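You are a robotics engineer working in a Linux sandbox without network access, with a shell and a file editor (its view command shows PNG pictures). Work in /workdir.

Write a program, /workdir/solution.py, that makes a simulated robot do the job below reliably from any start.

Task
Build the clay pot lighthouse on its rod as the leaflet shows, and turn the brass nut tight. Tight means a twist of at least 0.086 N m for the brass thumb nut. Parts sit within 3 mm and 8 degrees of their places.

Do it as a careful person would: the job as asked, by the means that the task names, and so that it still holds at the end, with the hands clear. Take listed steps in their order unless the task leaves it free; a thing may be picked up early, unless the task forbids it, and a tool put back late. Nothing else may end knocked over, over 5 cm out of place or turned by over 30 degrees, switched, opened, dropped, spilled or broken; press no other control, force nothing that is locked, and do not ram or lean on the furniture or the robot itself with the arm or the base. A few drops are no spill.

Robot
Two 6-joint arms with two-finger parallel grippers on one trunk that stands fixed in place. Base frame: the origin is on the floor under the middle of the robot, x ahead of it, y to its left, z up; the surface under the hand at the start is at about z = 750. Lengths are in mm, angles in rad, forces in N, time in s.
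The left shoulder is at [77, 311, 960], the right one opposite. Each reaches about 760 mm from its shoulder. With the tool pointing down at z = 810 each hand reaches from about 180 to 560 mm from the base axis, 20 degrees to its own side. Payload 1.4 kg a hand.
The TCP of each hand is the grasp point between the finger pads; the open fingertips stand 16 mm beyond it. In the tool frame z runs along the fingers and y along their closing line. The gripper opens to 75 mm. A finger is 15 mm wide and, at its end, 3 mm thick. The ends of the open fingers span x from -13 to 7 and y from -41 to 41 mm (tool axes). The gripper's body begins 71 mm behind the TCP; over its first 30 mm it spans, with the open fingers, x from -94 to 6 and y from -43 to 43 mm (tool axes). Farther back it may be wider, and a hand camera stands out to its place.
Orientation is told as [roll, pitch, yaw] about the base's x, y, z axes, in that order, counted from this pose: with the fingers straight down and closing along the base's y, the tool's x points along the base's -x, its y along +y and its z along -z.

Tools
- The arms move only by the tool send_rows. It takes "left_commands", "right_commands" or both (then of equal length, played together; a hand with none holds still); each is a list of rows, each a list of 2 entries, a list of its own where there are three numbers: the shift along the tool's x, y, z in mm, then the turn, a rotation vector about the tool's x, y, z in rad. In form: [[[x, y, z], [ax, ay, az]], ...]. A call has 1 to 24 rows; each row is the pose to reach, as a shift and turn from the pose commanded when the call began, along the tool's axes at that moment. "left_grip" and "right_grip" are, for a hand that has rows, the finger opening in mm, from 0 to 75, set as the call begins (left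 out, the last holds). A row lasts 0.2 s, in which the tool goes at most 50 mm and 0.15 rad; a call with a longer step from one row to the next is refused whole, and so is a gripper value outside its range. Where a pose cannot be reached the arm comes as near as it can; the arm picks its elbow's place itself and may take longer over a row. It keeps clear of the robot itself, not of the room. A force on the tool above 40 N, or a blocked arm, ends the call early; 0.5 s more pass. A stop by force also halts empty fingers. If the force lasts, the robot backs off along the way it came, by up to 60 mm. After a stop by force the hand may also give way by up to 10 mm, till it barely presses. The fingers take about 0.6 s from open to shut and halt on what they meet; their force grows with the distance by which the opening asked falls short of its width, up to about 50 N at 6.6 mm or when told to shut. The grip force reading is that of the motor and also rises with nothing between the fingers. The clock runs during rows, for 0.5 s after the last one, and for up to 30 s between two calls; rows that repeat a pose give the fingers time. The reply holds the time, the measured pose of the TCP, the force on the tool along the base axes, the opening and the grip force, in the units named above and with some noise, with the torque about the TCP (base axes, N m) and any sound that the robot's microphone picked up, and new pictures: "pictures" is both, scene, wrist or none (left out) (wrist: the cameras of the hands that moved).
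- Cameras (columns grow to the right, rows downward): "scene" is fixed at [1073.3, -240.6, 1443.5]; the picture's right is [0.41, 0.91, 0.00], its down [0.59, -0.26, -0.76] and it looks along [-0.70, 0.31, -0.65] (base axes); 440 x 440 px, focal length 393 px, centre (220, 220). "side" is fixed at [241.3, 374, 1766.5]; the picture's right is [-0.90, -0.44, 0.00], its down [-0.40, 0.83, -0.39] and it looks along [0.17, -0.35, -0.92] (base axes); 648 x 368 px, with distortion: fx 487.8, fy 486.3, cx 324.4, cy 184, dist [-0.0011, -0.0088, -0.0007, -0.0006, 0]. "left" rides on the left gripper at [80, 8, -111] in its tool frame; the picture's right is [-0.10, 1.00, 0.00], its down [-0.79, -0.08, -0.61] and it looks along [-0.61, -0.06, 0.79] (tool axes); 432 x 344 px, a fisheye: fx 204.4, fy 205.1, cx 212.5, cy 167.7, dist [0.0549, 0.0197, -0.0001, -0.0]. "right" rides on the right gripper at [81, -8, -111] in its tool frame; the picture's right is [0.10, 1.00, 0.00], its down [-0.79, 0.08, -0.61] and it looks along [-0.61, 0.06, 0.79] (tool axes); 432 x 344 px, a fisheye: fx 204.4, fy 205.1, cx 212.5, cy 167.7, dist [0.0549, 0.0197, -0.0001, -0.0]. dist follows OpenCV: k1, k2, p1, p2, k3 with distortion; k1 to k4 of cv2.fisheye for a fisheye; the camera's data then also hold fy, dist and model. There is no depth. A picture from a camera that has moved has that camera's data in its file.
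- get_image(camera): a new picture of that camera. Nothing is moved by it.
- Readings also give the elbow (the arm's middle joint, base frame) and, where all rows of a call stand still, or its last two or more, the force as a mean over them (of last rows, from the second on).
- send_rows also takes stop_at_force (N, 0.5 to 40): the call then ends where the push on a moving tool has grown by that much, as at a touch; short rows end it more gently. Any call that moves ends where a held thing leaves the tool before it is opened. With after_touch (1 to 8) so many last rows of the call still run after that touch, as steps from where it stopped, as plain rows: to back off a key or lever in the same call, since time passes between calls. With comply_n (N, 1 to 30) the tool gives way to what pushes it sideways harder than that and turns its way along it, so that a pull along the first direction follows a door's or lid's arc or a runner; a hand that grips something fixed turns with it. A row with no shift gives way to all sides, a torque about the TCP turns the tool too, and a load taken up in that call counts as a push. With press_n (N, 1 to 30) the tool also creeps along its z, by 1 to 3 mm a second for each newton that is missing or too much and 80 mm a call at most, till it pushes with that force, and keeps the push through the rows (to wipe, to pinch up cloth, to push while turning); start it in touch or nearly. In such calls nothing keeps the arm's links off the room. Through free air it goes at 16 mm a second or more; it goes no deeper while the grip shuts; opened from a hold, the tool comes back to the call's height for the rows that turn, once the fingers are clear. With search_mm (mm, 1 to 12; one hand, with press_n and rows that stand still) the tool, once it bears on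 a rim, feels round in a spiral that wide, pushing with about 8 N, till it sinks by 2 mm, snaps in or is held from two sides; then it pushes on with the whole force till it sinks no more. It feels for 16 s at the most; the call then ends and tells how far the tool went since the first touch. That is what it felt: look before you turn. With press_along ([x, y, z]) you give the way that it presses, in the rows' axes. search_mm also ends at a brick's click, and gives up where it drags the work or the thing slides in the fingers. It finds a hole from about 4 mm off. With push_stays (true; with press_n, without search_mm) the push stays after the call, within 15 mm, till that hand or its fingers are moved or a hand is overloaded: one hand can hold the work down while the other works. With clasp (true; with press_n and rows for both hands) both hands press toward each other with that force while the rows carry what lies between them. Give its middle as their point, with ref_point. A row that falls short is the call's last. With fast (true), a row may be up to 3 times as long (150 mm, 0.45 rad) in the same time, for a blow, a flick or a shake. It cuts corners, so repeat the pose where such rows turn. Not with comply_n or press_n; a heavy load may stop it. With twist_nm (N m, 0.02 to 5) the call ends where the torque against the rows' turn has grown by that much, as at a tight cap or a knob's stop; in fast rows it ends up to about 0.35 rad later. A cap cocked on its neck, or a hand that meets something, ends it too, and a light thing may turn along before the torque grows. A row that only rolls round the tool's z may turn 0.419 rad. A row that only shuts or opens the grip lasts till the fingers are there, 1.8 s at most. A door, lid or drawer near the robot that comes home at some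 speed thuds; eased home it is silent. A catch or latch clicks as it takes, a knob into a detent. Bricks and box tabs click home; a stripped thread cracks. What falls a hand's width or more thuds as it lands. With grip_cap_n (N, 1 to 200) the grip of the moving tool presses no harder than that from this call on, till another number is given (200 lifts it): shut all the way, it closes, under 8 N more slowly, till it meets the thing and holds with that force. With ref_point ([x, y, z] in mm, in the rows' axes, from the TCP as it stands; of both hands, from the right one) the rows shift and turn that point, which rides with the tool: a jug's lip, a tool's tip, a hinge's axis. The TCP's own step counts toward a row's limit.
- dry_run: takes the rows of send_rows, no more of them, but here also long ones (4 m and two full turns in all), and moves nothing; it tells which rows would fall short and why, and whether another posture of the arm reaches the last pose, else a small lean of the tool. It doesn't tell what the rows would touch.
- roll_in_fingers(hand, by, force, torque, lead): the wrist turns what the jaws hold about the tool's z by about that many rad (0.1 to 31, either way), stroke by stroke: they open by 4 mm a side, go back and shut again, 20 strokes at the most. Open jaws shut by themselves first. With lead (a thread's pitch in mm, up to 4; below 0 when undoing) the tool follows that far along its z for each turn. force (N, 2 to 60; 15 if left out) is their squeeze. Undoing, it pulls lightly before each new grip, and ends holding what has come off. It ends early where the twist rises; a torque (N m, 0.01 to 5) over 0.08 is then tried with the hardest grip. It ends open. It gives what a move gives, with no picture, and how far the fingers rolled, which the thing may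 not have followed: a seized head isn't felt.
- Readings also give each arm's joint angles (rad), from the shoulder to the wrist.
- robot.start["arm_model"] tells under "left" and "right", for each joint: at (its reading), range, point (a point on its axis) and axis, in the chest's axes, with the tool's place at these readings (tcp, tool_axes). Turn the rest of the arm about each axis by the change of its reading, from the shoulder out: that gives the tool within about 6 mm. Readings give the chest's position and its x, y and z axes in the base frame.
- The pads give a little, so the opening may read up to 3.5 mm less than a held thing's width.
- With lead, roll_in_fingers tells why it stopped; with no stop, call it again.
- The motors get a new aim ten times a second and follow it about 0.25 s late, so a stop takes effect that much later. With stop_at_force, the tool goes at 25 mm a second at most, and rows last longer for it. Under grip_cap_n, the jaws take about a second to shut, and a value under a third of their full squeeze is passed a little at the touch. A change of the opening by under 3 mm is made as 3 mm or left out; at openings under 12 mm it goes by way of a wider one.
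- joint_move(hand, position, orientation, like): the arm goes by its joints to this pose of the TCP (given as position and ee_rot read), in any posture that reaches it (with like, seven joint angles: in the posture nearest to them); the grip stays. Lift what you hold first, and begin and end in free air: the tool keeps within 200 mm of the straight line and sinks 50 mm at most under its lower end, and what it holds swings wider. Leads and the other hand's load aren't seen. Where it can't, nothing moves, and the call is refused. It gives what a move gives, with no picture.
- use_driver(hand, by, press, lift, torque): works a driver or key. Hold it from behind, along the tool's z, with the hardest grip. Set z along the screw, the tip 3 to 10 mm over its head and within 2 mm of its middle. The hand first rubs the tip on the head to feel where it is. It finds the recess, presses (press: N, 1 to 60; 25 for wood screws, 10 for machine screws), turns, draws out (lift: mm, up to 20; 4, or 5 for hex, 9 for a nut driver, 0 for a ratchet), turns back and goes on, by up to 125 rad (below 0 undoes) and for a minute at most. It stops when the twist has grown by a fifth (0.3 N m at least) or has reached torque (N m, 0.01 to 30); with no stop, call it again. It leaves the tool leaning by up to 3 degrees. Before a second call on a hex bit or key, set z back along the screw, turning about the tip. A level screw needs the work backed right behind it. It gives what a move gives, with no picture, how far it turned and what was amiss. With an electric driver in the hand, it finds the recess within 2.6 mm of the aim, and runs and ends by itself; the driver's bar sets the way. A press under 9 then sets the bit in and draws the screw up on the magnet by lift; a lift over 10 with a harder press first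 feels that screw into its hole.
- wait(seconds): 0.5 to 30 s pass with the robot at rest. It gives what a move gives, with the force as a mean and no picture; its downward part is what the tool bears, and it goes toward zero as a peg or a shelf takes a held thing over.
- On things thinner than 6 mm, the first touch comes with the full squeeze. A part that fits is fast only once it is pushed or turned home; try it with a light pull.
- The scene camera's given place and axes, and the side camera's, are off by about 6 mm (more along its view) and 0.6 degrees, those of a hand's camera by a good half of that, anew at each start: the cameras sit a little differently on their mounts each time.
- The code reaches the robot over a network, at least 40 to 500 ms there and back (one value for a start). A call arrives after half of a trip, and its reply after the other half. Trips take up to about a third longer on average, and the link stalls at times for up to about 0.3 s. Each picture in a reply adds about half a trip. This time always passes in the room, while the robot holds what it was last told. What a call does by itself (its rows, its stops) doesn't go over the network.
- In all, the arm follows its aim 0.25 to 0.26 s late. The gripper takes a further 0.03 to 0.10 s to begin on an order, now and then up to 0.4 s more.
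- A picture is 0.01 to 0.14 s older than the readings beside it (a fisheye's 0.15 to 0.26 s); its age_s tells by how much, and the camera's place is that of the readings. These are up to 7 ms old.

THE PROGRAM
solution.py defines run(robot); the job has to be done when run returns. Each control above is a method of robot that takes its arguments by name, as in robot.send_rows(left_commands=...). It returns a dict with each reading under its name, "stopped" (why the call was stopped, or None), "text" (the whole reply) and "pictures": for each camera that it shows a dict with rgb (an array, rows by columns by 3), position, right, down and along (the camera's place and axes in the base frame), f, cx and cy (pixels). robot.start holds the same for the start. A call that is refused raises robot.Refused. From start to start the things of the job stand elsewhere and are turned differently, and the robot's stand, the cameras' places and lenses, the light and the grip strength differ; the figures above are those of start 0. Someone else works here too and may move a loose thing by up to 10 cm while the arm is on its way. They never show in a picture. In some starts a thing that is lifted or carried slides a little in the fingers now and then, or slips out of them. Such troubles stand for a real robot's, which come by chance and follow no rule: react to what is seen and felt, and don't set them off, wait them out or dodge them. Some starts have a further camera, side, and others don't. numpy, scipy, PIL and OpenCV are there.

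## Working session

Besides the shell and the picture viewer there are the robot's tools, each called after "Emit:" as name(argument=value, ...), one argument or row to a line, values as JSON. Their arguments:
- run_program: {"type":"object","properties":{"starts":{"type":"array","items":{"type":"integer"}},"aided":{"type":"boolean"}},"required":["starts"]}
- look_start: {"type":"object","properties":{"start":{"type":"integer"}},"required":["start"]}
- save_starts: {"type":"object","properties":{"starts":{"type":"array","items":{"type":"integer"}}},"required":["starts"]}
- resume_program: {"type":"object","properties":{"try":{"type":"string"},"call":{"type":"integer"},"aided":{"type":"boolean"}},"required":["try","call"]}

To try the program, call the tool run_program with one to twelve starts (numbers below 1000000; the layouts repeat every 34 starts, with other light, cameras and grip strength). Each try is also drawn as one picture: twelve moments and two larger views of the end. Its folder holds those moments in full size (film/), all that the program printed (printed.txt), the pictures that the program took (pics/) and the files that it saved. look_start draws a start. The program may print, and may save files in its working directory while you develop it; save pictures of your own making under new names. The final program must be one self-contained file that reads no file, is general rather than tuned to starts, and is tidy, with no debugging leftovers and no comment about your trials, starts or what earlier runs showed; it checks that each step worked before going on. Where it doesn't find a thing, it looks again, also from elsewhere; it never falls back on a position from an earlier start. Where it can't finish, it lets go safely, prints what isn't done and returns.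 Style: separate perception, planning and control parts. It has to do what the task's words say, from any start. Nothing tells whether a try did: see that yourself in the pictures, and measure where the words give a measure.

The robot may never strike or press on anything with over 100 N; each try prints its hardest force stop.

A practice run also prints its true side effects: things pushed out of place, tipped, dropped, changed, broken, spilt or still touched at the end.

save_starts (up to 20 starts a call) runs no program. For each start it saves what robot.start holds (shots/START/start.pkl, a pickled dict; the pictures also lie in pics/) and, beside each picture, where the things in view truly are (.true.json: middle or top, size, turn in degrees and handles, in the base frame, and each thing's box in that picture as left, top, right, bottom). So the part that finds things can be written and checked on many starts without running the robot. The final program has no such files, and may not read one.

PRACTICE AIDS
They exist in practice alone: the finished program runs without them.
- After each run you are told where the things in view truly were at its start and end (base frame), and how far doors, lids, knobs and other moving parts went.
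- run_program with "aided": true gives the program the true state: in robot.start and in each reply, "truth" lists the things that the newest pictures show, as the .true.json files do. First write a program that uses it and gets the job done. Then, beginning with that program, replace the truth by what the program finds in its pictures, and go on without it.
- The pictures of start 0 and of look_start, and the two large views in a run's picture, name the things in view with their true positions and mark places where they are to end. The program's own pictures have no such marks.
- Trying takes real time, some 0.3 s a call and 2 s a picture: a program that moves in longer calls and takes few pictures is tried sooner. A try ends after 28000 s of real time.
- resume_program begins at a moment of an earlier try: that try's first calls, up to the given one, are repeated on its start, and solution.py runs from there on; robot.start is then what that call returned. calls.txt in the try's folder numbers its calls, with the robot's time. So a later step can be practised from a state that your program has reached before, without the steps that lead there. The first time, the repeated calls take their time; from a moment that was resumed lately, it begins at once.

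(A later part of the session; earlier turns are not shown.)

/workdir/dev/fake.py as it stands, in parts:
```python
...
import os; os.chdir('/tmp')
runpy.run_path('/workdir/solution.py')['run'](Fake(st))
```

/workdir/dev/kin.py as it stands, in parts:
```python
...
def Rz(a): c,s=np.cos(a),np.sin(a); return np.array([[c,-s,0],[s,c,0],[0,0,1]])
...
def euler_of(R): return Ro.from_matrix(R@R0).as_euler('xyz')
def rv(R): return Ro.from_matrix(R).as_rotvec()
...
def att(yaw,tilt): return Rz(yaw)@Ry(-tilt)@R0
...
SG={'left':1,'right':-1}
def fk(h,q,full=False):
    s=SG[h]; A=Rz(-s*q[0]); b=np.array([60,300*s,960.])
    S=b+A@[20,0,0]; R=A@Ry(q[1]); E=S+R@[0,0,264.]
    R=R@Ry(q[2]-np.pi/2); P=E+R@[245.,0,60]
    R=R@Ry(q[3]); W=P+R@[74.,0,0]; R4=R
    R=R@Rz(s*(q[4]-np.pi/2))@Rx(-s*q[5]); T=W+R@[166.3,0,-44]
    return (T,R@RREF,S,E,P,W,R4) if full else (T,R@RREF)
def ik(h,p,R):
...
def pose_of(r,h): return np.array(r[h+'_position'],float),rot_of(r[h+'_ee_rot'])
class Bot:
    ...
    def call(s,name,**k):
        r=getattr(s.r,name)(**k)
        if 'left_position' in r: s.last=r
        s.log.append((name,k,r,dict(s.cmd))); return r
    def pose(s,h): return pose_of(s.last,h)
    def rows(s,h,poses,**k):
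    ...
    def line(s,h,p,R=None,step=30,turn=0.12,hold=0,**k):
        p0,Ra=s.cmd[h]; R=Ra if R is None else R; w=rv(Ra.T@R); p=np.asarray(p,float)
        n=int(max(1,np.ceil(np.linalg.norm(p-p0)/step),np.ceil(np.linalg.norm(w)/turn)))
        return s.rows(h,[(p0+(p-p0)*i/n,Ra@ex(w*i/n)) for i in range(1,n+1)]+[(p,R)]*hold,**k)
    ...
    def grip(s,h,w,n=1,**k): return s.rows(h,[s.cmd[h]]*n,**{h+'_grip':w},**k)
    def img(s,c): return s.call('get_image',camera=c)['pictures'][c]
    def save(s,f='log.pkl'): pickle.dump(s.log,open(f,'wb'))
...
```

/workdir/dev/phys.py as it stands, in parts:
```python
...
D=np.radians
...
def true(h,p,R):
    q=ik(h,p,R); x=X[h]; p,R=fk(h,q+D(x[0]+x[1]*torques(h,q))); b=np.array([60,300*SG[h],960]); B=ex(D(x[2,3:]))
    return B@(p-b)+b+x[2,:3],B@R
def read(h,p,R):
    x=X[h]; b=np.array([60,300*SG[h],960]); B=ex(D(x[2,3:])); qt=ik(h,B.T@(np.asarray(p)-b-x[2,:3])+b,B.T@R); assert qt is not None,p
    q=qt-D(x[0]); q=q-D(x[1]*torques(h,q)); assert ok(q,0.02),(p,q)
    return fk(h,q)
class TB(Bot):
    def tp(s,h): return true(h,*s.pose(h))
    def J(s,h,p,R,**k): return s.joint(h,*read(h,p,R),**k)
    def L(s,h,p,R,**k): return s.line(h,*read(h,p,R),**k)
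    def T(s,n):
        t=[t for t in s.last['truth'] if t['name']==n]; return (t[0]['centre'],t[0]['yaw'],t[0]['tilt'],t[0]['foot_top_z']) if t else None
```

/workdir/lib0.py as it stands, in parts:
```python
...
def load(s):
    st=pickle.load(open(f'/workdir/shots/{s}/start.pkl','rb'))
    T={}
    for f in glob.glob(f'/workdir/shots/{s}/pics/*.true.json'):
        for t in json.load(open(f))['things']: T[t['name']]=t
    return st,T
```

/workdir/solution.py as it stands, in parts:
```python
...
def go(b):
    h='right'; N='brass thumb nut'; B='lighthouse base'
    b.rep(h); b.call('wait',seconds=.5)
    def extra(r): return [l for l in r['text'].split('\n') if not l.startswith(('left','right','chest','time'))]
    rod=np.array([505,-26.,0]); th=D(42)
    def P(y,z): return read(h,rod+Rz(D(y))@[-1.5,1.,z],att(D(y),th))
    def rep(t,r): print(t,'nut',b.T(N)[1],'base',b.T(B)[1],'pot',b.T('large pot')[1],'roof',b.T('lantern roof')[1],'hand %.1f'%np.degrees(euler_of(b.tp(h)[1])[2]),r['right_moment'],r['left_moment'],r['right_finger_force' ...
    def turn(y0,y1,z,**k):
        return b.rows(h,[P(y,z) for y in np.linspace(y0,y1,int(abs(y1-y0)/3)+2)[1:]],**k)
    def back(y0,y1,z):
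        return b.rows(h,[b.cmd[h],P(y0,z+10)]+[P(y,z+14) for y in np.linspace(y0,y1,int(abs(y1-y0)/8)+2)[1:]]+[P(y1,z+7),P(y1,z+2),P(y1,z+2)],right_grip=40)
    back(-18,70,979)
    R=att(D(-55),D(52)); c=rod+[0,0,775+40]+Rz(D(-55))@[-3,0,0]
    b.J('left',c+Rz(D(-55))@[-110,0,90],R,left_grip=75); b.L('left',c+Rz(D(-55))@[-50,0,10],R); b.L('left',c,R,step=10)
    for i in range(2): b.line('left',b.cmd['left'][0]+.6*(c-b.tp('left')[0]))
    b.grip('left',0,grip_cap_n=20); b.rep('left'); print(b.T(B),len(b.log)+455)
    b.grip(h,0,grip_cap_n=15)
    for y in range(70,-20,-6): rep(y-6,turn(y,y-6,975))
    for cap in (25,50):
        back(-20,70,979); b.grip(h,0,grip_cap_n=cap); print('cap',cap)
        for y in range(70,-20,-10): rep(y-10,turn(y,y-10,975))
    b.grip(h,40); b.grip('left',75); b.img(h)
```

```bash
cd /workdir; python - <<'EOF'
s=open('/workdir/solution.py').read()
a=s.index("    R=att(D(-55)"); 
s=s[:a]+'''    R=att(D(-60),D(53)); c=rod+[0,0,775+14+6]+Rz(D(-60))@[-50,0,0]
    b.J('left',c+Rz(D(-60))@[-70,0,90],R,left_grip=56); b.L('left',c+Rz(D(-60))@[-20,0,20],R); b.L('left',c,R,step=10)
    for i in range(2): b.line('left',b.cmd['left'][0]+.6*(c-b.tp('left')[0]))
    b.rep('left'); print(b.T(B)); b.img('left')
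    r=b.rows('left',[b.cmd['left']]*12,press_n=7,push_stays=True,press_along=(b.cmd['left'][1].T@[0,0,-1.]).tolist()); b.rep('left'); print(b.T(B),extra(r),b.tp('left')[0]-c,len(b.log)+455)
    rod[:2]=b.T(N)[0][:2]; b.line(h,*P(75,980))
    b.grip(h,0,grip_cap_n=15)
    for y in range(75,10,-6): rep(y-6,turn(y,y-6,977))
    for cap in (15,25,50):
        rod[:2]=b.T(N)[0][:2]; back(10,75,979); b.grip(h,0,grip_cap_n=cap); print('cap',cap,b.T(B),b.last['left_force'])
        for y in range(75,15,-10): rep(y-10,turn(y,y-10,977))
    b.grip(h,40); b.img(h)
'''
open('/workdir/solution.py','w').write(s)
EOF
```

```text
(no output)
```

Emit:
resume_program(
  try="runs/013_start10",
  call=456,
  aided=true,
)

```text
start 10: the program ran to its end; ended at 680 s after 48 calls; force stops 0; side effects: tower board is still touched; tower nut is still touched; picture: runs/015_start10/film.png
truly, at the start (base frame, mm): lighthouse base middle [493.0, -25.0, 866.0], turned -172.0 degrees; large pot middle [517.0, 330.0, 789.0], turned 49.0 degrees; long spacer middle [453.0, -160.0, 779.0], turned 93.0 degrees; medium pot middle [528.0, -318.0, 784.0], turned 60.0 degrees; short spacer middle [392.0, -86.0, 775.0], turned 116.0 degrees; small pot middle [350.0, 302.0, 779.0], turned -148.0 degrees; railed gallery middle [437.0, -327.0, 767.0], turned 16.0 degrees; lantern middle [438.0, 307.0, 772.0], turned 4.0 degrees; lantern roof middle [304.0, 69.0, 768.0], turned -68.0 degrees; brass thumb nut middle [371.0, -304.0, 768.0], turned -25.0 degrees; statice sprig middle [591.0, 449.0, 793.0], turned 180.0 degrees; bunny tail middle [604.0, 473.0, 799.0], turned 180.0 degrees; green project board middle [451.0, 24.0, 754.0], turned -87.0 degrees; cotton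 boll middle [598.0, 487.0, 791.0], turned 180.0 degrees; straw flower middle [620.0, 454.0, 799.0], turned 180.0 degrees; dried flower pot middle [612.0, 462.0, 770.0], turned 180.0 degrees
truly, at the end (base frame, mm): lighthouse base middle [527.0, -69.0, 867.0], turned 152.0 degrees; large pot middle [527.0, -69.0, 806.0], turned 1.0 degrees; medium pot middle [526.0, -69.0, 856.0], turned 86.0 degrees; small pot middle [527.0, -69.0, 896.0], turned 156.0 degrees; railed gallery middle [527.0, -69.0, 924.0], turned 30.0 degrees; lantern middle [527.0, -70.0, 934.0], turned -115.0 degrees; lantern roof middle [527.0, -70.0, 956.0], turned -98.0 degrees; brass thumb nut middle [528.0, -71.0, 974.0], turned -38.0 degrees; green project board middle [452.0, 24.0, 754.0], turned -87.0 degrees; pot lighthouse leaflet middle [758.0, -66.0, 883.0], turned -89.0 degrees; label sheet middle [762.0, 363.0, 758.0], turned 179.0 degrees
, 0.06] [-0.15, 0.21, -0.14] 13.4 []
15 nut -5.0 base -175.0 pot 34.0 roof -65.0 hand 15.5 [-0.01, 0.07, 0.07] [-0.13, 0.14, -0.12] 13.5 []
9 nut -5.0 base -175.0 pot 34.0 roof -65.0 hand 9.2 [-0.04, -0.02, 0.1] [-0.11, 0.2, -0.09] 14.6 []
cap 15 ([509.0, -30.0, 866.0], -175.0, 0, [759.0, 972.0]) [-2.4, 2.0, 7.6]
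65 nut -5.0 base -175.0 pot 35.0 roof -65.0 hand 66.3 [-0.01, -0.02, -0.03] [-0.12, 0.2, -0.13] 12.9 []
55 nut -5.0 base -175.0 pot 35.0 roof -65.0 hand 56.4 [-0.03, 0.03, 0.02] [-0.15, 0.21, -0.13] 9.2 []
!! right stopped in row 4 (right hand): the held thing left the tool; the commanded pose is now the measured one []
45 nut -5.0 base -175.0 pot 35.0 roof -65.0 hand 48.3 [-0.04, -0.01, 0.0] [-0.16, 0.18, -0.13] 0.0 ['stopped in row 4 (right hand): the held thing left the tool; the commanded pose is now the measured one']
35 nut -5.0 base -175.0 pot 34.0 roof -65.0 hand 35.7 [0.01, 0.0, -0.04] [-0.15, 0.18, -0.09] 0.5 []
25 nut -5.0 base -175.0 pot 34.0 roof -65.0 hand 25.2 [-0.01, -0.06, 0.02] [-0.1, 0.23, -0.08] 0.1 []
15 nut -6.0 base -176.0 pot 34.0 roof -65.0 hand 14.4 [0.06, -0.01, 0.03] [-0.15, 0.21, -0.07] 0.1 []
cap 25 ([514.0, -45.0, 866.0], 169.0, 0, [759.0, 972.0]) [-0.9, 0.6, 6.2]
65 nut -21.0 base 169.0 pot 19.0 roof -81.0 hand 65.9 [0.0, -0.02, 0.03] [-0.11, 0.13, -0.05] 0.0 []
55 nut -21.0 base 169.0 pot 19.0 roof -81.0 hand 55.8 [-0.05, 0.03, 0.07] [-0.11, 0.16, -0.03] 0.3 []
45 nut -21.0 base 169.0 pot 19.0 roof -81.0 hand 45.4 [0.0, 0.01, -0.02] [-0.11, 0.17, 0.01] 0.1 []
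35 nut -21.0 base 169.0 pot 19.0 roof -81.0 hand 35.5 [0.02, -0.02, 0.0] [-0.13, 0.11, -0.02] 0.2 []
25 nut -21.0 base 169.0 pot 19.0 roof -81.0 hand 25.1 [0.03, -0.06, 0.01] [-0.12, 0.15, -0.07] 0.0 []
15 nut -21.0 base 169.0 pot 19.0 roof -81.0 hand 14.6 [0.04, -0.01, -0.01] [-0.13, 0.16, 0.0] 0.2 []
cap 50 ([525.0, -63.0, 866.0], 152.0, 0, [759.0, 972.0]) [0.1, -0.3, 5.0]
65 nut -38.0 base 152.0 pot 1.0 roof -98.0 hand 64.8 [-0.03, 0.02, 0.01] [0.7, 0.47, 0.0] 45.1 []
55 nut -38.0 base 152.0 pot 1.0 roof -98.0 hand 55.1 [0.0, -0.04, -0.02] [0.74, 0.48, -0.01] 45.1 []
45 nut -38.0 base 152.0 pot 1.0 roof -98.0 hand 45.1 [-0.02, 0.03, 0.01] [0.77, 0.43, 0.0] 45.3 []
35 nut -38.0 base 152.0 pot 1.0 roof -98.0 hand 35.0 [-0.03, 0.03, 0.01] [0.74, 0.45, 0.05] 45.1 []
25 nut -38.0 base 152.0 pot 1.0 roof -98.0 hand 25.4 [0.01, 0.04, 0.05] [0.78, 0.46, 0.01] 45.2 []
15 nut -38.0 base 152.0 pot 1.0 roof -98.0 hand 15.0 [0.01, 0.0, 0.06] [0.77, 0.41, -0.03] 45.3 []
```

```bash
cd /workdir; cat runs/015_start10/printed.txt | cut -c1-400 | head -24
```

```text
 right t 604.0 cmd [509.4 -32.4 967.1] err [ 1.7 -1.2  7.4] rerr [ 0.1 -1.   0.2] F [1.8, 0.8, 1.5] M [0.07, 0.04, 0.03] w 22.2 15.0
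 left t 615.6 cmd [479.1   6.8 804.9] err [-1.3  2.1  1.1] rerr [ 0.3 -0.  -0.3] F [0.0, 0.5, 0.4] M [-0.02, 0.0, 0.02] w 56.4 0.0
([505.0, -26.0, 866.0], -176.0, 0, [759.0, 972.0])
 left t 618.8 cmd [479.1   6.8 804.9] err [ 7.  -8.6 -4. ] rerr [-2.8 -2.5 -1. ] F [-2.5, 1.7, 5.7] M [-0.11, 0.13, -0.09] w 56.7 0.0
([505.0, -26.0, 866.0], -176.0, 0, [759.0, 972.0]) [] [ 8.5 -9.9 -5.7] 465
69 nut 34.0 base -175.0 pot 34.0 roof -65.0 hand 69.8 [-0.03, 0.12, 0.09] [-0.09, 0.21, -0.13] 14.8 []
63 nut 29.0 base -175.0 pot 34.0 roof -65.0 hand 63.9 [0.01, -0.04, 0.04] [-0.11, 0.16, -0.14] 14.9 []
57 nut 22.0 base -175.0 pot 34.0 roof -65.0 hand 57.4 [-0.02, 0.08, 0.03] [-0.13, 0.25, -0.12] 14.5 []
51 nut 16.0 base -175.0 pot 34.0 roof -65.0 hand 51.3 [-0.01, 0.03, 0.07] [-0.13, 0.22, -0.12] 14.6 []
45 nut 11.0 base -175.0 pot 34.0 roof -65.0 hand 45.9 [0.08, 0.02, 0.11] [-0.1, 0.25, -0.21] 14.4 []
39 nut 6.0 base -175.0 pot 34.0 roof -65.0 hand 39.8 [-0.07, 0.02, 0.08] [-0.11, 0.15, -0.11] 14.2 []
33 nut 1.0 base -175.0 pot 34.0 roof -65.0 hand 33.8 [-0.07, 0.05, 0.14] [-0.14, 0.2, -0.1] 14.9 []
27 nut -3.0 base -175.0 pot 34.0 roof -65.0 hand 27.7 [-0.06, 0.07, 0.05] [-0.09, 0.19, -0.05] 13.8 []
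21 nut -5.0 base -175.0 pot 34.0 roof -65.0 hand 21.8 [0.03, -0.03, 0.06] [-0.15, 0.21, -0.14] 13.4 []
15 nut -5.0 base -175.0 pot 34.0 roof -65.0 hand 15.5 [-0.01, 0.07, 0.07] [-0.13, 0.14, -0.12] 13.5 []
9 nut -5.0 base -175.0 pot 34.0 roof -65.0 hand 9.2 [-0.04, -0.02, 0.1] [-0.11, 0.2, -0.09] 14.6 []
cap 15 ([509.0, -30.0, 866.0], -175.0, 0, [759.0, 972.0]) [-2.4, 2.0, 7.6]
65 nut -5.0 base -175.0 pot 35.0 roof -65.0 hand 66.3 [-0.01, -0.02, -0.03] [-0.12, 0.2, -0.13] 12.9 []
55 nut -5.0 base -175.0 pot 35.0 roof -65.0 hand 56.4 [-0.03, 0.03, 0.02] [-0.15, 0.21, -0.13] 9.2 []
!! right stopped in row 4 (right hand): the held thing left the tool; the commanded pose is now the measured one []
45 nut -5.0 base -175.0 pot 35.0 roof -65.0 hand 48.3 [-0.04, -0.01, 0.0] [-0.16, 0.18, -0.13] 0.0 ['stopped in row 4 (right hand): the held thing left the tool; the commanded pose is now the measured one']
35 nut -5.0 base -175.0 pot 34.0 roof -65.0 hand 35.7 [0.01, 0.0, -0.04] [-0.15, 0.18, -0.09] 0.5 []
25 nut -5.0 base -175.0 pot 34.0 roof -65.0 hand 25.2 [-0.01, -0.06, 0.02] [-0.1, 0.23, -0.08] 0.1 []
15 nut -6.0 base -176.0 pot 34.0 roof -65.0 hand 14.4 [0.06, -0.01, 0.03] [-0.15, 0.21, -0.07] 0.1 []
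```

```bash
cd /workdir/dev; cat > kfit.py <<'EOF'
from kin import *
np.set_printoptions(precision=2,suppress=True,linewidth=200)
def jac(h,q):
    p,R=fk(h,q); J=np.zeros((6,6))
    for i in range(6):
        d=np.zeros(6); d[i]=1e-5; p1,R1=fk(h,q+d); J[:3,i]=(p1-p)/1e-2; J[3:,i]=rv(R1@R.T)/1e-5
    return J
if __name__=='__main__':
  A=[]
  for run in ('008','011','012','013','015'):
    L=pickle.load(open(f'../runs/{run}_start10/log.pkl','rb'))
    for n,k,r,c in L[1:]:
        if n!='send_rows' or r['stopped'] or 'press_n' in k: continue
        for h in SG:
            if h+'_commands' not in k: continue
            qc=ik(h,*c[h]); q=ik(h,*pose_of(r,h))
            if qc is None or q is None: continue
            t=jac(h,q).T@np.r_[r[h+'_force'],r[h+'_moment']]
            A.append((q-qc,t,r[h+'_force'][2],q))
  dq=np.array([a[0] for a in A]); t=np.array([a[1] for a in A]); fz=np.array([a[2] for a in A])
  for i in range(6):
    k=np.polyfit(dq[:,i],t[:,i],1); print(i,'K',k,'corr %.2f'%np.corrcoef(dq[:,i],t[:,i])[0,1],'sd dq deg %.2f'%np.degrees(dq[:,i].std()),'sd t %.2f'%t[:,i].std(),'res %.3f'%(t[:,i]-np.polyval(k,dq[:,i])).std(), 'free lag',np.degrees(np.percentile(dq[fz<1,i],[2,16,50,84,98])))
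EOF
python kfit.py
```

```text
0 K [28.95 -0.01] corr 0.35 sd dq deg 0.21 sd t 0.31 res 0.286 free lag [-0.36 -0.18 -0.05  0.15  0.32]
1 K [38.19 -0.08] corr 0.51 sd dq deg 0.49 sd t 0.64 res 0.549 free lag [-0.89 -0.42  0.01  0.41  0.87]
2 K [32.37 -0.08] corr 0.50 sd dq deg 0.51 sd t 0.58 res 0.504 free lag [-0.85 -0.32  0.09  0.47  0.93]
3 K [ 4.25 -0.04] corr 0.17 sd dq deg 0.77 sd t 0.34 res 0.330 free lag [-1.02 -0.38  0.09  0.6   1.44]
4 K [3.31 0.  ] corr 0.16 sd dq deg 0.28 sd t 0.10 res 0.101 free lag [-0.49 -0.19  0.06  0.34  0.57]
5 K [3.14 0.  ] corr 0.32 sd dq deg 0.23 sd t 0.04 res 0.038 free lag [-0.57 -0.29 -0.08  0.15  0.41]
```

```bash
cd /workdir/dev; python - <<'EOF'
from kfit import *
A=[]
for run in ('008','011','012'):
    L=pickle.load(open(f'../runs/{run}_start10/log.pkl','rb'))
    for n,k,r,c in L[1:]:
        if n!='send_rows' or r['stopped'] or 'press_n' in k: continue
        for h in SG:
            if h+'_commands' not in k: continue
            qc=ik(h,*c[h]); q=ik(h,*pose_of(r,h))
            t=jac(h,q).T@np.r_[r[h+'_force'],r[h+'_moment']]
            if r[h+'_force'][2]>3.5: A.append((q-qc,t)); print(run,np.degrees(q-qc),t,r[h+'_force'],r[h+'_moment'],pose_of(r,h)[0]-c[h][0])
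dq=np.array([a[0] for a in A]); t=np.array([a[1] for a in A]); print((dq*t).sum(0)/(dq*dq).sum(0),(t*t).sum(0)/(dq*t).sum(0))
EOF
```

```text
011 [ 0.2  -1.28 -1.34 -2.27  0.3  -0.08] [-0.34 -2.77 -2.09 -0.75  0.12 -0.07] [-0.1, -0.8, 5.6] [-0.1, -0.01, -0.01] [11.85  7.84 26.07]
011 [ 0.12 -0.55 -1.77  0.23  0.1  -0.17] [ 0.52 -2.43 -1.53 -0.25 -0.16  0.05] [-1.2, 0.5, 5.0] [-0.09, 0.03, -0.02] [ 3.77  2.97 15.05]
011 [ 0.08 -1.13 -0.7  -0.6   0.12 -0.16] [-0.37 -2.37 -1.85 -0.66  0.11 -0.05] [1.1, -0.2, 4.9] [-0.06, 0.0, 0.01] [ 3.47  2.28 14.93]
011 [-0.01 -0.95 -1.2  -0.58  0.09 -0.25] [-0.02 -2.61 -1.76 -0.39 -0.03  0.05] [-0.4, -0.2, 5.4] [-0.04, 0.05, -0.04] [ 5.4   2.51 16.32]
011 [-0.   -1.34 -1.54 -0.41  0.27 -0.22] [ 0.25 -2.52 -1.72 -0.44 -0.1   0.02] [-0.6, 0.2, 5.1] [-0.03, -0.01, 0.0] [ 5.95  2.38 21.51]
011 [ 0.1  -0.12 -0.99 -0.3   0.27 -0.02] [-0.63 -1.92 -1.42 -0.45  0.21 -0.04] [0.8, -0.9, 3.9] [-0.03, -0.04, -0.03] [3.73 2.23 7.37]
011 [ 0.15 -1.46 -1.57 -0.38  0.16 -0.05] [ 0.04 -3.14 -2.19 -0.55 -0.03 -0.  ] [-0.3, -0.1, 6.5] [-0.08, 0.03, 0.0] [ 5.03  3.83 22.67]
011 [ 0.13 -2.48 -1.8  -2.24  0.25  0.02] [ 0.4  -2.85 -1.95 -0.5  -0.15  0.03] [-1.0, 0.3, 5.7] [-0.04, -0.01, 0.0] [12.52  7.66 36.47]
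012 [-0.05 -1.1  -0.81 -1.59  0.33 -0.01] [ 0.68 -1.97 -1.25 -0.51 -0.26  0.07] [-1.4, 0.7, 4.0] [0.04, -0.06, 0.0] [11.34  4.75 18.42]
012 [-0.07 -1.19 -0.96 -1.91  0.23 -0.05] [-0.22 -2.19 -1.74 -0.79  0.01  0.05] [0.6, -0.1, 4.2] [0.08, -0.02, -0.02] [13.23  5.95 21.02]
012 [-0.05 -1.32 -0.81 -2.56  0.27 -0.08] [ 0.35 -1.72 -1.15 -0.46 -0.14  0.05] [-0.7, 0.4, 3.6] [-0.01, 0.02, -0.01] [14.66  6.79 22.82]
012 [ 0.02 -1.5  -1.18 -2.59  0.39  0.01] [ 0.26 -1.74 -1.25 -0.52 -0.14  0.07] [-0.3, 0.4, 3.6] [0.02, 0.06, 0.0] [16.82  8.47 26.72]
012 [ 0.01 -1.63 -1.05 -1.93  0.07  0.17] [ 0.3  -3.51 -1.82 -0.6  -0.15  0.05] [-2.9, -1.0, 7.5] [-0.03, -0.01, -0.03] [13.52  7.64 25.78]
012 [-0.06 -1.24 -1.25 -3.72  0.13  0.07] [ 0.25 -2.17 -1.61 -0.71 -0.08  0.03] [-0.2, 0.5, 4.3] [-0.03, -0.02, -0.03] [19.91 10.21 28.09]
012 [-0.05 -1.39 -1.26 -4.64  0.03 -0.03] [ 0.38 -2.75 -2.21 -0.99 -0.11  0.03] [0.3, 1.1, 5.4] [-0.07, 0.01, -0.03] [22.76 12.12 31.99]
012 [-0.06 -0.59 -0.06 -0.02 -0.18 -0.24] [-0.31 -2.05 -1.31 -0.26  0.07 -0.02] [0.0, -0.7, 4.3] [-0.05, 0.05, 0.0] [0.98 0.37 5.58]
012 [-0.01 -0.85 -0.38  0.14 -0.11 -0.16] [-0.65 -2.21 -1.35 -0.25  0.16 -0.08] [0.1, -1.5, 4.6] [-0.04, 0.03, 0.04] [1.89 1.21 9.38]
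012 [-0.24 -0.49 -1.36  0.97  0.06 -0.34] [-0.47 -2.48 -1.66 -0.5   0.17 -0.05] [0.3, 0.8, 4.7] [0.05, 0.03, 0.01] [ 4.04  0.36 11.4 ]
012 [-0.05  0.1  -0.96  1.    0.26 -0.11] [-0.34 -1.84 -1.21 -0.28  0.08 -0.02] [0.1, -0.7, 3.7] [-0.01, -0.01, 0.0] [ 0.79 -0.97  3.25]
012 [ 0.06 -0.63 -0.47  0.54  0.34 -0.04] [ 0.09 -1.94 -1.44 -0.42 -0.1   0.02] [0.4, 0.4, 4.0] [-0.01, 0.08, 0.02] [ 0.54 -0.19  7.35]
[ 15.33 105.03  77.35  12.8  -12.31   4.  ] [3360.91  126.19   86.3    21.37  -97.28   88.34]
```

```bash
cd /workdir; cat > solution.py <<'EOF'
import sys; sys.path.insert(0,'/workdir/dev')
from phys import *
from kfit import jac
np.set_printoptions(precision=2,suppress=True,linewidth=200)
K=np.array([80,80,80,11,11,11.])
def push(h,pose,F,M=(0,0,0)):
    q=ik(h,*pose); return fk(h,q+jac(h,q).T@np.r_[F,M]/K)
def run(robot):
    b=TB(robot); b.cmd=dict(pickle.load(open('/workdir/runs/013_start10/log.pkl','rb'))[456-408-1][3])
    try: go(b)
    finally: b.save()
def go(b):
    h='right'; N='brass thumb nut'; B='lighthouse base'
    b.call('wait',seconds=.5)
    def extra(r): return [l for l in r['text'].split('\n') if not l.startswith(('left','right','chest','time'))]
    rod=np.array([505,-26.,0]); th=D(42)
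    def P(y,z): return read(h,rod+Rz(D(y))@[-4.,1.,z],att(D(y),th))
    def rep(t,r): print(t,'nut',b.T(N)[1],'base',b.T(B)[:3],'hand %.1f'%np.degrees(euler_of(b.tp(h)[1])[2]),b.tp(h)[0]-b.T(N)[0],r['right_moment'],r['left_moment'][2],r['right_gripper_width'],r['right_finger_force'],extra(r))
    def turn(y0,y1,z,**k):
        return b.rows(h,[P(y,z) for y in np.linspace(y0,y1,int(abs(y1-y0)/3)+2)[1:]],**k)
    def back(y0,y1,z):
        return b.rows(h,[b.cmd[h],P(y0,z+10)]+[P(y,z+14) for y in np.linspace(y0,y1,int(abs(y1-y0)/8)+2)[1:]]+[P(y1,z+7),P(y1,z+2),P(y1,z+2)],right_grip=40)
    def settle(h,p,n=3):
        for i in range(n): b.line(h,b.cmd[h][0]+.6*(p-b.pose(h)[0]))
    back(-18,75,985)
    R=att(D(-60),D(53)); c=rod+[0,0,775+14+4]+Rz(D(-60))@[-47,0,0]
    b.J('left',c+Rz(D(-60))@[-70,0,90],R,left_grip=56); b.L('left',c+Rz(D(-60))@[-20,0,20],R); b.L('left',c,R,step=10)
    settle('left',read('left',c,R)[0],2); p0=read('left',c-[0,0,4],R)
    for f in (2,4,6,8,10):
        b.line('left',*push('left',p0,[0,0,-f]),step=5); print(f,b.tp('left')[0]-c,b.last['left_force'],b.T(B))
    rod[:2]=b.T(N)[0][:2]; b.line(h,*P(75,978)); settle(h,P(75,978)[0])
    b.grip(h,0,grip_cap_n=200); print(len(b.log)+455)
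    for y in range(75,10,-5): rep(y-5,turn(y,y-5,977))
    for cap in (200,200):
        rod[:2]=b.T(N)[0][:2]; back(10,75,978); settle(h,P(75,978)[0]); b.grip(h,0); print('cap',cap,b.T(B),b.last['left_force'])
        for y in range(75,15,-10): rep(y-10,turn(y,y-10,977))
    b.grip(h,40); b.img(h)
EOF
```

```text
(no output)
```

Emit:
resume_program(
  try="runs/013_start10",
  call=456,
  aided=true,
)

```text
start 10: the program ran to its end; ended at 673 s after 54 calls; force stops 0; side effects: tower pot big is still touched; tower base is still touched; picture: runs/016_start10/film.png
truly, at the start (base frame, mm): lighthouse base middle [493.0, -25.0, 866.0], turned -172.0 degrees; large pot middle [517.0, 330.0, 789.0], turned 49.0 degrees; long spacer middle [453.0, -160.0, 779.0], turned 93.0 degrees; medium pot middle [528.0, -318.0, 784.0], turned 60.0 degrees; short spacer middle [392.0, -86.0, 775.0], turned 116.0 degrees; small pot middle [350.0, 302.0, 779.0], turned -148.0 degrees; railed gallery middle [437.0, -327.0, 767.0], turned 16.0 degrees; lantern middle [438.0, 307.0, 772.0], turned 4.0 degrees; lantern roof middle [304.0, 69.0, 768.0], turned -68.0 degrees; brass thumb nut middle [371.0, -304.0, 768.0], turned -25.0 degrees; statice sprig middle [591.0, 449.0, 793.0], turned 180.0 degrees; bunny tail middle [604.0, 473.0, 799.0], turned 180.0 degrees; green project board middle [451.0, 24.0, 754.0], turned -87.0 degrees; cotton boll middle [598.0, 487.0, 791.0], turned 180.0 degrees; straw flower middle [620.0, 454.0, 799.0], turned 180.0 degrees; dried flower pot middle [612.0, 462.0, 770.0], turned 180.0 degrees
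truly, at the end (base frame, mm): lighthouse base middle [498.0, -22.0, 866.0], turned 163.0 degrees; large pot middle [498.0, -22.0, 805.0], turned 13.0 degrees; medium pot middle [497.0, -22.0, 855.0], turned 97.0 degrees; small pot middle [497.0, -21.0, 895.0], turned 166.0 degrees; railed gallery middle [497.0, -21.0, 923.0], turned 40.0 degrees; lantern middle [497.0, -21.0, 933.0], turned -105.0 degrees; lantern roof middle [497.0, -21.0, 955.0], turned -88.0 degrees; brass thumb nut middle [498.0, -22.0, 972.0], turned -127.0 degrees; green project board middle [452.0, 24.0, 754.0], turned -87.0 degrees; pot lighthouse leaflet middle [758.0, -66.0, 883.0], turned -89.0 degrees; statice sprig middle [591.0, 449.0, 793.0], turned 180.0 degrees; seed head middle [606.0, 446.0, 794.0], turned 180.0 degrees; label sheet middle [762.0, 363.0, 758.0], turned 179.0 degrees
[-2.41 -0.94  6.55] [-0.04, 0.12, 0.07] -0.02 21.6 58.6 []
40 nut 6.0 base ([505.0, -26.0, 866.0], -176.0, 0) hand 40.5 [-2.53 -1.03  6.59] [-0.04, 0.08, 0.07] -0.02 21.6 58.9 []
35 nut 1.0 base ([505.0, -26.0, 866.0], -176.0, 0) hand 35.4 [-2.76 -0.78  5.99] [-0.02, 0.03, 0.05] -0.01 21.6 58.9 []
30 nut -4.0 base ([505.0, -26.0, 866.0], -176.0, 0) hand 30.8 [-2.99 -0.38  6.44] [0.11, 0.2, 0.13] 0.01 21.6 59.3 []
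25 nut -9.0 base ([505.0, -26.0, 866.0], -176.0, 0) hand 25.4 [-3.   -0.46  5.9 ] [0.05, -0.11, 0.15] 0.03 21.6 59.4 []
20 nut -14.0 base ([505.0, -26.0, 866.0], -176.0, 0) hand 20.4 [-3.33 -0.1   6.07] [0.06, 0.09, 0.15] -0.01 21.6 59.7 []
15 nut -19.0 base ([505.0, -26.0, 866.0], -176.0, 0) hand 15.7 [-3.27 -0.09  6.42] [0.04, 0.07, 0.16] 0.01 21.6 59.3 []
10 nut -24.0 base ([505.0, -26.0, 866.0], -176.0, 0) hand 10.4 [-3.65  0.29  5.97] [0.19, -0.02, 0.15] -0.01 21.6 58.7 []
cap 200 ([505.0, -26.0, 866.0], -176.0, 0, [759.0, 972.0]) [0.1, 1.2, 9.6]
65 nut -33.0 base ([505.0, -26.0, 866.0], -177.0, 0) hand 65.6 [-2.66 -2.2   4.33] [0.01, -0.17, 0.04] -0.03 21.6 59.4 []
55 nut -44.0 base ([505.0, -26.0, 866.0], -177.0, 0) hand 55.3 [-3.47 -1.71  4.67] [0.0, 0.19, 0.12] -0.04 21.6 58.8 []
45 nut -54.0 base ([505.0, -26.0, 866.0], -177.0, 0) hand 45.5 [-3.53 -1.95  3.59] [0.22, -0.06, 0.04] 0.02 21.6 58.5 []
35 nut -64.0 base ([505.0, -26.0, 866.0], -177.0, 0) hand 35.7 [-3.85 -1.06  4.57] [0.08, 0.23, 0.1] -0.01 21.6 59.1 []
25 nut -74.0 base ([505.0, -26.0, 866.0], -177.0, 0) hand 25.2 [-4.2  -1.06  3.8 ] [0.0, 0.03, 0.08] 0.03 21.6 59.3 []
15 nut -84.0 base ([505.0, -26.0, 866.0], -177.0, 0) hand 15.2 [-4.63 -0.29  5.18] [-0.02, 0.09, 0.03] 0.0 21.6 59.4 []
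cap 200 ([504.0, -26.0, 866.0], -177.0, 0, [759.0, 973.0]) [-0.7, 0.7, 9.0]
65 nut -92.0 base ([501.0, -25.0, 866.0], 176.0, 0) hand 66.8 [-1.95 -1.45  5.88] [-0.05, -0.16, 0.25] -0.02 21.6 58.5 []
55 nut -99.0 base ([499.0, -21.0, 866.0], 170.0, 0) hand 57.3 [-0.77 -3.51  6.53] [-0.12, -0.13, 0.25] -0.04 21.6 59.3 []
45 nut -99.0 base ([499.0, -21.0, 866.0], 170.0, 0) hand 47.5 [-0.62 -2.64  5.77] [-0.02, -0.13, 0.17] 0.0 21.6 59.2 []
35 nut -108.0 base ([499.0, -21.0, 866.0], 169.0, 0) hand 37.3 [-0.75 -2.3   6.53] [-0.07, -0.13, 0.3] -0.06 21.6 59.6 []
25 nut -117.0 base ([498.0, -21.0, 866.0], 168.0, 0) hand 27.5 [ 0.21 -1.91  6.29] [0.02, 0.02, 0.18] -0.06 21.6 59.6 []
15 nut -127.0 base ([498.0, -22.0, 866.0], 163.0, 0) hand 17.4 [-0.53 -1.88  6.31] [-0.14, 0.11, 0.21] 0.0 21.6 59.4 []
```

```bash
cd /workdir; cat runs/016_start10/printed.txt | cut -c1-400 | head -24
```

```text
2 [ 0.22  1.19 -2.28] [-0.2, 0.4, 2.4] ([505.0, -26.0, 866.0], -176.0, 0, [759.0, 972.0])
4 [-0.13  1.08 -3.09] [0.0, 0.0, 4.0] ([505.0, -26.0, 866.0], -176.0, 0, [759.0, 972.0])
6 [-0.72  0.51 -3.58] [0.1, -0.3, 6.3] ([505.0, -26.0, 866.0], -176.0, 0, [759.0, 972.0])
8 [-0.75  1.31 -4.32] [-0.3, -0.3, 6.8] ([505.0, -26.0, 866.0], -176.0, 0, [759.0, 972.0])
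10 [-1.88  1.46 -5.5 ] [-0.3, 0.6, 8.9] ([505.0, -26.0, 866.0], -176.0, 0, [759.0, 972.0])
473
70 nut 35.0 base ([505.0, -26.0, 866.0], -176.0, 0) hand 70.4 [-1.48 -1.44  6.43] [0.05, -0.09, -0.02] 0.0 21.6 59.2 []
65 nut 30.0 base ([505.0, -26.0, 866.0], -176.0, 0) hand 65.6 [-1.76 -1.3   6.61] [-0.02, 0.03, 0.06] 0.02 21.6 59.0 []
60 nut 25.0 base ([505.0, -26.0, 866.0], -176.0, 0) hand 60.4 [-1.88 -1.57  6.86] [0.01, -0.02, 0.05] 0.03 21.6 59.2 []
55 nut 20.0 base ([505.0, -26.0, 866.0], -176.0, 0) hand 55.6 [-2.02 -1.31  6.62] [-0.04, 0.14, -0.03] -0.01 21.6 59.2 []
50 nut 16.0 base ([505.0, -26.0, 866.0], -176.0, 0) hand 50.7 [-1.96 -1.22  6.28] [0.0, -0.02, 0.03] -0.03 21.6 58.8 []
45 nut 11.0 base ([505.0, -26.0, 866.0], -176.0, 0) hand 45.4 [-2.41 -0.94  6.55] [-0.04, 0.12, 0.07] -0.02 21.6 58.6 []
40 nut 6.0 base ([505.0, -26.0, 866.0], -176.0, 0) hand 40.5 [-2.53 -1.03  6.59] [-0.04, 0.08, 0.07] -0.02 21.6 58.9 []
35 nut 1.0 base ([505.0, -26.0, 866.0], -176.0, 0) hand 35.4 [-2.76 -0.78  5.99] [-0.02, 0.03, 0.05] -0.01 21.6 58.9 []
30 nut -4.0 base ([505.0, -26.0, 866.0], -176.0, 0) hand 30.8 [-2.99 -0.38  6.44] [0.11, 0.2, 0.13] 0.01 21.6 59.3 []
25 nut -9.0 base ([505.0, -26.0, 866.0], -176.0, 0) hand 25.4 [-3.   -0.46  5.9 ] [0.05, -0.11, 0.15] 0.03 21.6 59.4 []
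20 nut -14.0 base ([505.0, -26.0, 866.0], -176.0, 0) hand 20.4 [-3.33 -0.1   6.07] [0.06, 0.09, 0.15] -0.01 21.6 59.7 []
15 nut -19.0 base ([505.0, -26.0, 866.0], -176.0, 0) hand 15.7 [-3.27 -0.09  6.42] [0.04, 0.07, 0.16] 0.01 21.6 59.3 []
10 nut -24.0 base ([505.0, -26.0, 866.0], -176.0, 0) hand 10.4 [-3.65  0.29  5.97] [0.19, -0.02, 0.15] -0.01 21.6 58.7 []
cap 200 ([505.0, -26.0, 866.0], -176.0, 0, [759.0, 972.0]) [0.1, 1.2, 9.6]
65 nut -33.0 base ([505.0, -26.0, 866.0], -177.0, 0) hand 65.6 [-2.66 -2.2   4.33] [0.01, -0.17, 0.04] -0.03 21.6 59.4 []
55 nut -44.0 base ([505.0, -26.0, 866.0], -177.0, 0) hand 55.3 [-3.47 -1.71  4.67] [0.0, 0.19, 0.12] -0.04 21.6 58.8 []
45 nut -54.0 base ([505.0, -26.0, 866.0], -177.0, 0) hand 45.5 [-3.53 -1.95  3.59] [0.22, -0.06, 0.04] 0.02 21.6 58.5 []
35 nut -64.0 base ([505.0, -26.0, 866.0], -177.0, 0) hand 35.7 [-3.85 -1.06  4.57] [0.08, 0.23, 0.1] -0.01 21.6 59.1 []
```

```bash
cd /workdir; python - <<'EOF'
s=open('/workdir/solution.py').read()
a=s.index("    rod[:2]=b.T(N)[0][:2]; b.line(h,*P(75,978))"); 
s=s[:a]+'''    y=75
    for tw in (.03,.05,.07,.09,.12,.15,.18,.22,.26):
        rod[:2]=b.T(N)[0][:2]; back(y,75,978); settle(h,P(75,978)[0],2); b.grip(h,0,grip_cap_n=36); p0=b.cmd[h]
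        r=b.call('send_rows',right_commands=[[(p0[1].T@(p-p0[0])).tolist(),rv(p0[1].T@R).tolist()] for p,R in [P(y,977.5) for y in np.linspace(75,20,23)[1:]]],twist_nm=tw)
        b.cmd[h]=b.pose(h) if r['stopped'] else P(20,977.5)
        rep(tw,r); M=np.array([b.call('wait',seconds=.5)['right_moment'] for i in range(4)]); print('   M',M.mean(0),M.std(0),b.T(N))
        y=np.degrees(euler_of(b.tp(h)[1])[2])
    b.grip(h,40); b.img(h)
'''
s=s.replace("for f in (2,4,6,8,10):","for f in (3,7,12):")
open('/workdir/solution.py','w').write(s)
EOF
```

```text
(no output)
```

Emit:
resume_program(
  try="runs/013_start10",
  call=456,
  aided=true,
)

```text
start 10: the program ran to its end; ended at 767 s after 93 calls; force stops 0; side effects: tower pot big is still touched; picture: runs/017_start10/film.png
truly, at the start (base frame, mm): lighthouse base middle [493.0, -25.0, 866.0], turned -172.0 degrees; large pot middle [517.0, 330.0, 789.0], turned 49.0 degrees; long spacer middle [453.0, -160.0, 779.0], turned 93.0 degrees; medium pot middle [528.0, -318.0, 784.0], turned 60.0 degrees; short spacer middle [392.0, -86.0, 775.0], turned 116.0 degrees; small pot middle [350.0, 302.0, 779.0], turned -148.0 degrees; railed gallery middle [437.0, -327.0, 767.0], turned 16.0 degrees; lantern middle [438.0, 307.0, 772.0], turned 4.0 degrees; lantern roof middle [304.0, 69.0, 768.0], turned -68.0 degrees; brass thumb nut middle [371.0, -304.0, 768.0], turned -25.0 degrees; statice sprig middle [591.0, 449.0, 793.0], turned 180.0 degrees; bunny tail middle [604.0, 473.0, 799.0], turned 180.0 degrees; green project board middle [451.0, 24.0, 754.0], turned -87.0 degrees; cotton boll middle [598.0, 487.0, 791.0], turned 180.0 degrees; straw flower middle [620.0,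 454.0, 799.0], turned 180.0 degrees; dried flower pot middle [612.0, 462.0, 770.0], turned 180.0 degrees
truly, at the end (base frame, mm): lighthouse base middle [500.0, -24.0, 866.0], turned 17.0 degrees; large pot middle [500.0, -23.0, 805.0], turned -133.0 degrees; medium pot middle [501.0, -23.0, 855.0], turned -49.0 degrees; small pot middle [501.0, -24.0, 895.0], turned 19.0 degrees; railed gallery middle [501.0, -24.0, 923.0], turned -107.0 degrees; lantern middle [501.0, -24.0, 933.0], turned 107.0 degrees; lantern roof middle [501.0, -24.0, 955.0], turned 124.0 degrees; brass thumb nut middle [500.0, -24.0, 972.0], turned 78.0 degrees; green project board middle [452.0, 24.0, 754.0], turned -87.0 degrees; pot lighthouse leaflet middle [758.0, -66.0, 883.0], turned -89.0 degrees; statice sprig middle [591.0, 449.0, 793.0], turned 180.0 degrees; seed head middle [606.0, 446.0, 794.0], turned 180.0 degrees; label sheet middle [762.0, 363.0, 758.0], turned 179.0 degrees
-26.0, 866.0], -176.0, 0, [759.0, 972.0])
12 [-3.05  1.94 -6.56] [-0.6, -0.9, 11.3] ([505.0, -26.0, 866.0], -176.0, 0, [759.0, 972.0])
0.03 nut 33.0 base ([505.0, -26.0, 866.0], -176.0, 0) hand 69.2 [-2.02 -2.4   6.07] [0.08, 0.09, -0.05] -0.02 21.9 34.1 ['stopped in row 3 (right hand): the torque grew by the amount asked; the commanded pose is now the measured one']
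   M [0.07 0.05 0.  ] [0.01 0.01 0.01] ([505.0, -26.0, 973.0], 33.0, 0, [964.0, 982.0])
0.05 nut 17.0 base ([507.0, -25.0, 866.0], -176.0, 0) hand 57.6 [-1.87 -1.82  5.58] [0.04, 0.14, -0.01] -0.01 21.9 31.2 ['stopped in row 9 (right hand): the torque grew by the amount asked; the commanded pose is now the measured one']
   M [ 0.05  0.07 -0.01] [0.03 0.02 0.01] ([506.0, -25.0, 973.0], 17.0, 0, [964.0, 982.0])
0.07 nut -37.0 base ([506.0, -24.0, 866.0], 173.0, 0) hand 20.5 [-4.24 -2.49  4.98] [0.0, 0.03, 0.05] 0.02 21.6 34.2 []
   M [ 0.06 -0.    0.02] [0.02 0.01 0.01] ([506.0, -24.0, 973.0], -37.0, 0, [964.0, 982.0])
0.09 nut -40.0 base ([507.0, -23.0, 866.0], 171.0, 0) hand 72.8 [-1.92 -2.83  6.14] [0.05, 0.03, -0.03] -0.05 21.6 34.8 ['stopped in row 3 (right hand): the torque grew by the amount asked; the commanded pose is now the measured one']
   M [ 0.05  0.07 -0.01] [0.02 0.01 0.01] ([507.0, -23.0, 973.0], -40.0, 0, [964.0, 982.0])
0.12 nut -70.0 base ([506.0, -23.0, 866.0], 144.0, 0) hand 44.8 [-2.65 -0.86  4.63] [0.04, 0.02, -0.02] 0.02 21.9 34.8 ['stopped in row 13 (right hand): the torque grew by the amount asked; the commanded pose is now the measured one']
   M [0.02 0.01 0.01] [0.03 0.01 0.01] ([506.0, -23.0, 973.0], -70.0, 0, [964.0, 982.0])
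0.15 nut -125.0 base ([503.0, -21.0, 866.0], 128.0, 0) hand 20.6 [-2.85 -0.2   4.69] [0.0, 0.04, 0.07] -0.02 21.9 31.6 []
   M [-0.01  0.03  0.  ] [0.03 0.02 0.02] ([503.0, -21.0, 973.0], -125.0, 0, [964.0, 982.0])
0.18 nut -174.0 base ([501.0, -20.0, 866.0], 79.0, 0) hand 20.7 [-4.   -0.69  5.06] [0.04, 0.03, 0.09] 0.02 21.6 34.9 []
   M [ 0.04 -0.    0.03] [0.02 0.01 0.02] ([501.0, -20.0, 973.0], -174.0, 0, [964.0, 982.0])
0.22 nut 132.0 base ([500.0, -22.0, 866.0], 44.0, 0) hand 20.6 [-3.28  0.11  5.07] [0.0, -0.05, 0.03] -0.04 21.9 34.1 []
   M [ 0.05 -0.04  0.01] [0.02 0.03 0.01] ([500.0, -22.0, 972.0], 132.0, 0, [963.0, 981.0])
0.26 nut 78.0 base ([500.0, -24.0, 866.0], 17.0, 0) hand 20.6 [-3.9   0.15  5.34] [0.06, 0.05, 0.09] -0.04 21.6 35.0 []
   M [ 0.04 -0.02  0.01] [0.02 0.03 0.03] ([500.0, -24.0, 972.0], 78.0, 0, [963.0, 981.0])
```

```bash
cd /workdir; cat runs/017_start10/printed.txt | cut -c1-400 | head -14
```

```text
3 [ 0.51  1.67 -2.17] [0.9, -0.7, 3.2] ([505.0, -26.0, 866.0], -176.0, 0, [759.0, 972.0])
7 [-1.44  0.44 -4.03] [0.3, 0.5, 5.7] ([505.0, -26.0, 866.0], -176.0, 0, [759.0, 972.0])
12 [-3.05  1.94 -6.56] [-0.6, -0.9, 11.3] ([505.0, -26.0, 866.0], -176.0, 0, [759.0, 972.0])
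0.03 nut 33.0 base ([505.0, -26.0, 866.0], -176.0, 0) hand 69.2 [-2.02 -2.4   6.07] [0.08, 0.09, -0.05] -0.02 21.9 34.1 ['stopped in row 3 (right hand): the torque grew by the amount asked; the commanded pose is now the measured one']
   M [0.07 0.05 0.  ] [0.01 0.01 0.01] ([505.0, -26.0, 973.0], 33.0, 0, [964.0, 982.0])
0.05 nut 17.0 base ([507.0, -25.0, 866.0], -176.0, 0) hand 57.6 [-1.87 -1.82  5.58] [0.04, 0.14, -0.01] -0.01 21.9 31.2 ['stopped in row 9 (right hand): the torque grew by the amount asked; the commanded pose is now the measured one']
   M [ 0.05  0.07 -0.01] [0.03 0.02 0.01] ([506.0, -25.0, 973.0], 17.0, 0, [964.0, 982.0])
0.07 nut -37.0 base ([506.0, -24.0, 866.0], 173.0, 0) hand 20.5 [-4.24 -2.49  4.98] [0.0, 0.03, 0.05] 0.02 21.6 34.2 []
   M [ 0.06 -0.    0.02] [0.02 0.01 0.01] ([506.0, -24.0, 973.0], -37.0, 0, [964.0, 982.0])
0.09 nut -40.0 base ([507.0, -23.0, 866.0], 171.0, 0) hand 72.8 [-1.92 -2.83  6.14] [0.05, 0.03, -0.03] -0.05 21.6 34.8 ['stopped in row 3 (right hand): the torque grew by the amount asked; the commanded pose is now the measured one']
   M [ 0.05  0.07 -0.01] [0.02 0.01 0.01] ([507.0, -23.0, 973.0], -40.0, 0, [964.0, 982.0])
0.12 nut -70.0 base ([506.0, -23.0, 866.0], 144.0, 0) hand 44.8 [-2.65 -0.86  4.63] [0.04, 0.02, -0.02] 0.02 21.9 34.8 ['stopped in row 13 (right hand): the torque grew by the amount asked; the commanded pose is now the measured one']
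   M [0.02 0.01 0.01] [0.03 0.01 0.01] ([506.0, -23.0, 973.0], -70.0, 0, [964.0, 982.0])
0.15 nut -125.0 base ([503.0, -21.0, 866.0], 128.0, 0) hand 20.6 [-2.85 -0.2   4.69] [0.0, 0.04, 0.07] -0.02 21.9 31.6 []
```

```bash
cd /workdir; ls runs/017_start10/film; python - <<'EOF'
import cv2,glob,numpy as np
f=sorted(glob.glob('runs/017_start10/film/*.png'))
ims=[cv2.imread(x) for x in f[-4:]]
print(ims[0].shape)
s=ims[0].shape[0]/440
cv2.imwrite('v.png',np.hstack([cv2.resize(i[int(110*s):int(290*s),int(140*s):int(320*s)],(480,480),interpolation=cv2.INTER_CUBIC) for i in ims[-3:]]))
import sys; sys.path.insert(0,'dev')
from phys import *
L=pickle.load(open('runs/017_start10/log.pkl','rb'))
for i,(n,k,r,c) in enumerate(L):
    if n=='send_rows' and (i<14 or i%10==0):
        p,R=true('left',*pose_of(r,'left')); T={t['name']:t for t in r['truth']}
        print(i,np.round(Rz(D(60))@(p-T['lighthouse base']['centre'])+[0,0,866],1),np.round(np.degrees(euler_of(R)),1),r['left_force'],r['left_moment'],r['left_gripper_width'])
EOF
```

```text
00_599s.png
01_599s.png
02_632s.png
03_632s.png
04_665s.png
05_665s.png
06_706s.png
07_706s.png
08_744s.png
09_744s.png
10_767s.png
11_767s.png
(400, 640, 3)
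2 [-264.4 -108.4 1060.2] [ -0.  -45.4  -9.9] [-0.3, 0.6, -1.4] [0.02, 0.01, 0.0] 0.0
3 [-1.161e+02 -8.000e-01  8.870e+02] [  0.6 -53.3 -60.2] [0.2, 0.1, -0.2] [0.01, 0.07, 0.05] 56.4
4 [-69.2   1.4 814.3] [ -0.1 -53.  -59.7] [-1.9, 0.2, 1.4] [0.05, 0.02, 0.01] 56.4
5 [-4.890e+01 -5.000e-01  7.936e+02] [ -0.  -52.8 -60.2] [-0.4, 0.1, 0.2] [0.0, 0.03, -0.01] 56.4
6 [-4.750e+01  1.000e-01  7.934e+02] [  0.  -52.9 -60.3] [-0.6, 0.1, -0.2] [0.01, -0.01, 0.0] 56.4
7 [-4.750e+01  1.000e-01  7.934e+02] [  0.  -52.9 -60.3] [-0.8, 0.4, -0.5] [-0.01, 0.0, 0.03] 56.4
8 [-48.2   1.3 790.8] [  0.2 -53.1 -60.2] [0.9, -0.7, 3.2] [-0.05, 0.09, 0.04] 56.4
9 [-48.1  -1.  789. ] [ -0.2 -53.  -60. ] [0.3, 0.5, 5.7] [-0.04, -0.05, -0.02] 56.4
10 [-50.2  -1.7 786.4] [ -0.9 -52.7 -59.6] [-0.6, -0.9, 11.3] [-0.04, -0.08, 0.02] 56.4
11 [-50.1  -1.9 786.5] [ -0.9 -52.7 -59.6] [0.5, 0.4, 12.1] [-0.05, -0.09, -0.02] 56.4
12 [-50.   -1.8 786.5] [ -0.9 -52.7 -59.6] [-0.4, -0.6, 11.4] [-0.01, -0.08, 0.0] 56.4
13 [-50.   -1.8 786.5] [ -0.9 -52.7 -59.6] [-0.3, -0.6, 11.0] [-0.03, -0.05, -0.02] 56.4
20 [-4.440e+01 -2.000e-01  7.938e+02] [  0.6 -54.4 -61.4] [-0.1, -0.9, 0.3] [-0.01, 0.01, -0.02] 56.4
30 [-43.5  -2.3 794.6] [  0.9 -54.8 -61.7] [0.1, 0.5, -0.2] [-0.03, -0.01, -0.01] 56.4
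40 [-42.2  -1.9 794.4] [  0.8 -54.8 -61.6] [-0.1, 0.5, 0.7] [0.0, -0.03, -0.08] 56.4
50 [-41.8  -3.4 794.5] [  0.8 -54.8 -61.7] [-0.4, 0.3, 0.0] [-0.02, 0.01, 0.01] 56.4
60 [-38.1  -0.8 794.4] [  0.9 -54.8 -61.7] [0.2, -0.2, -1.7] [0.04, -0.01, -0.02] 56.4
```

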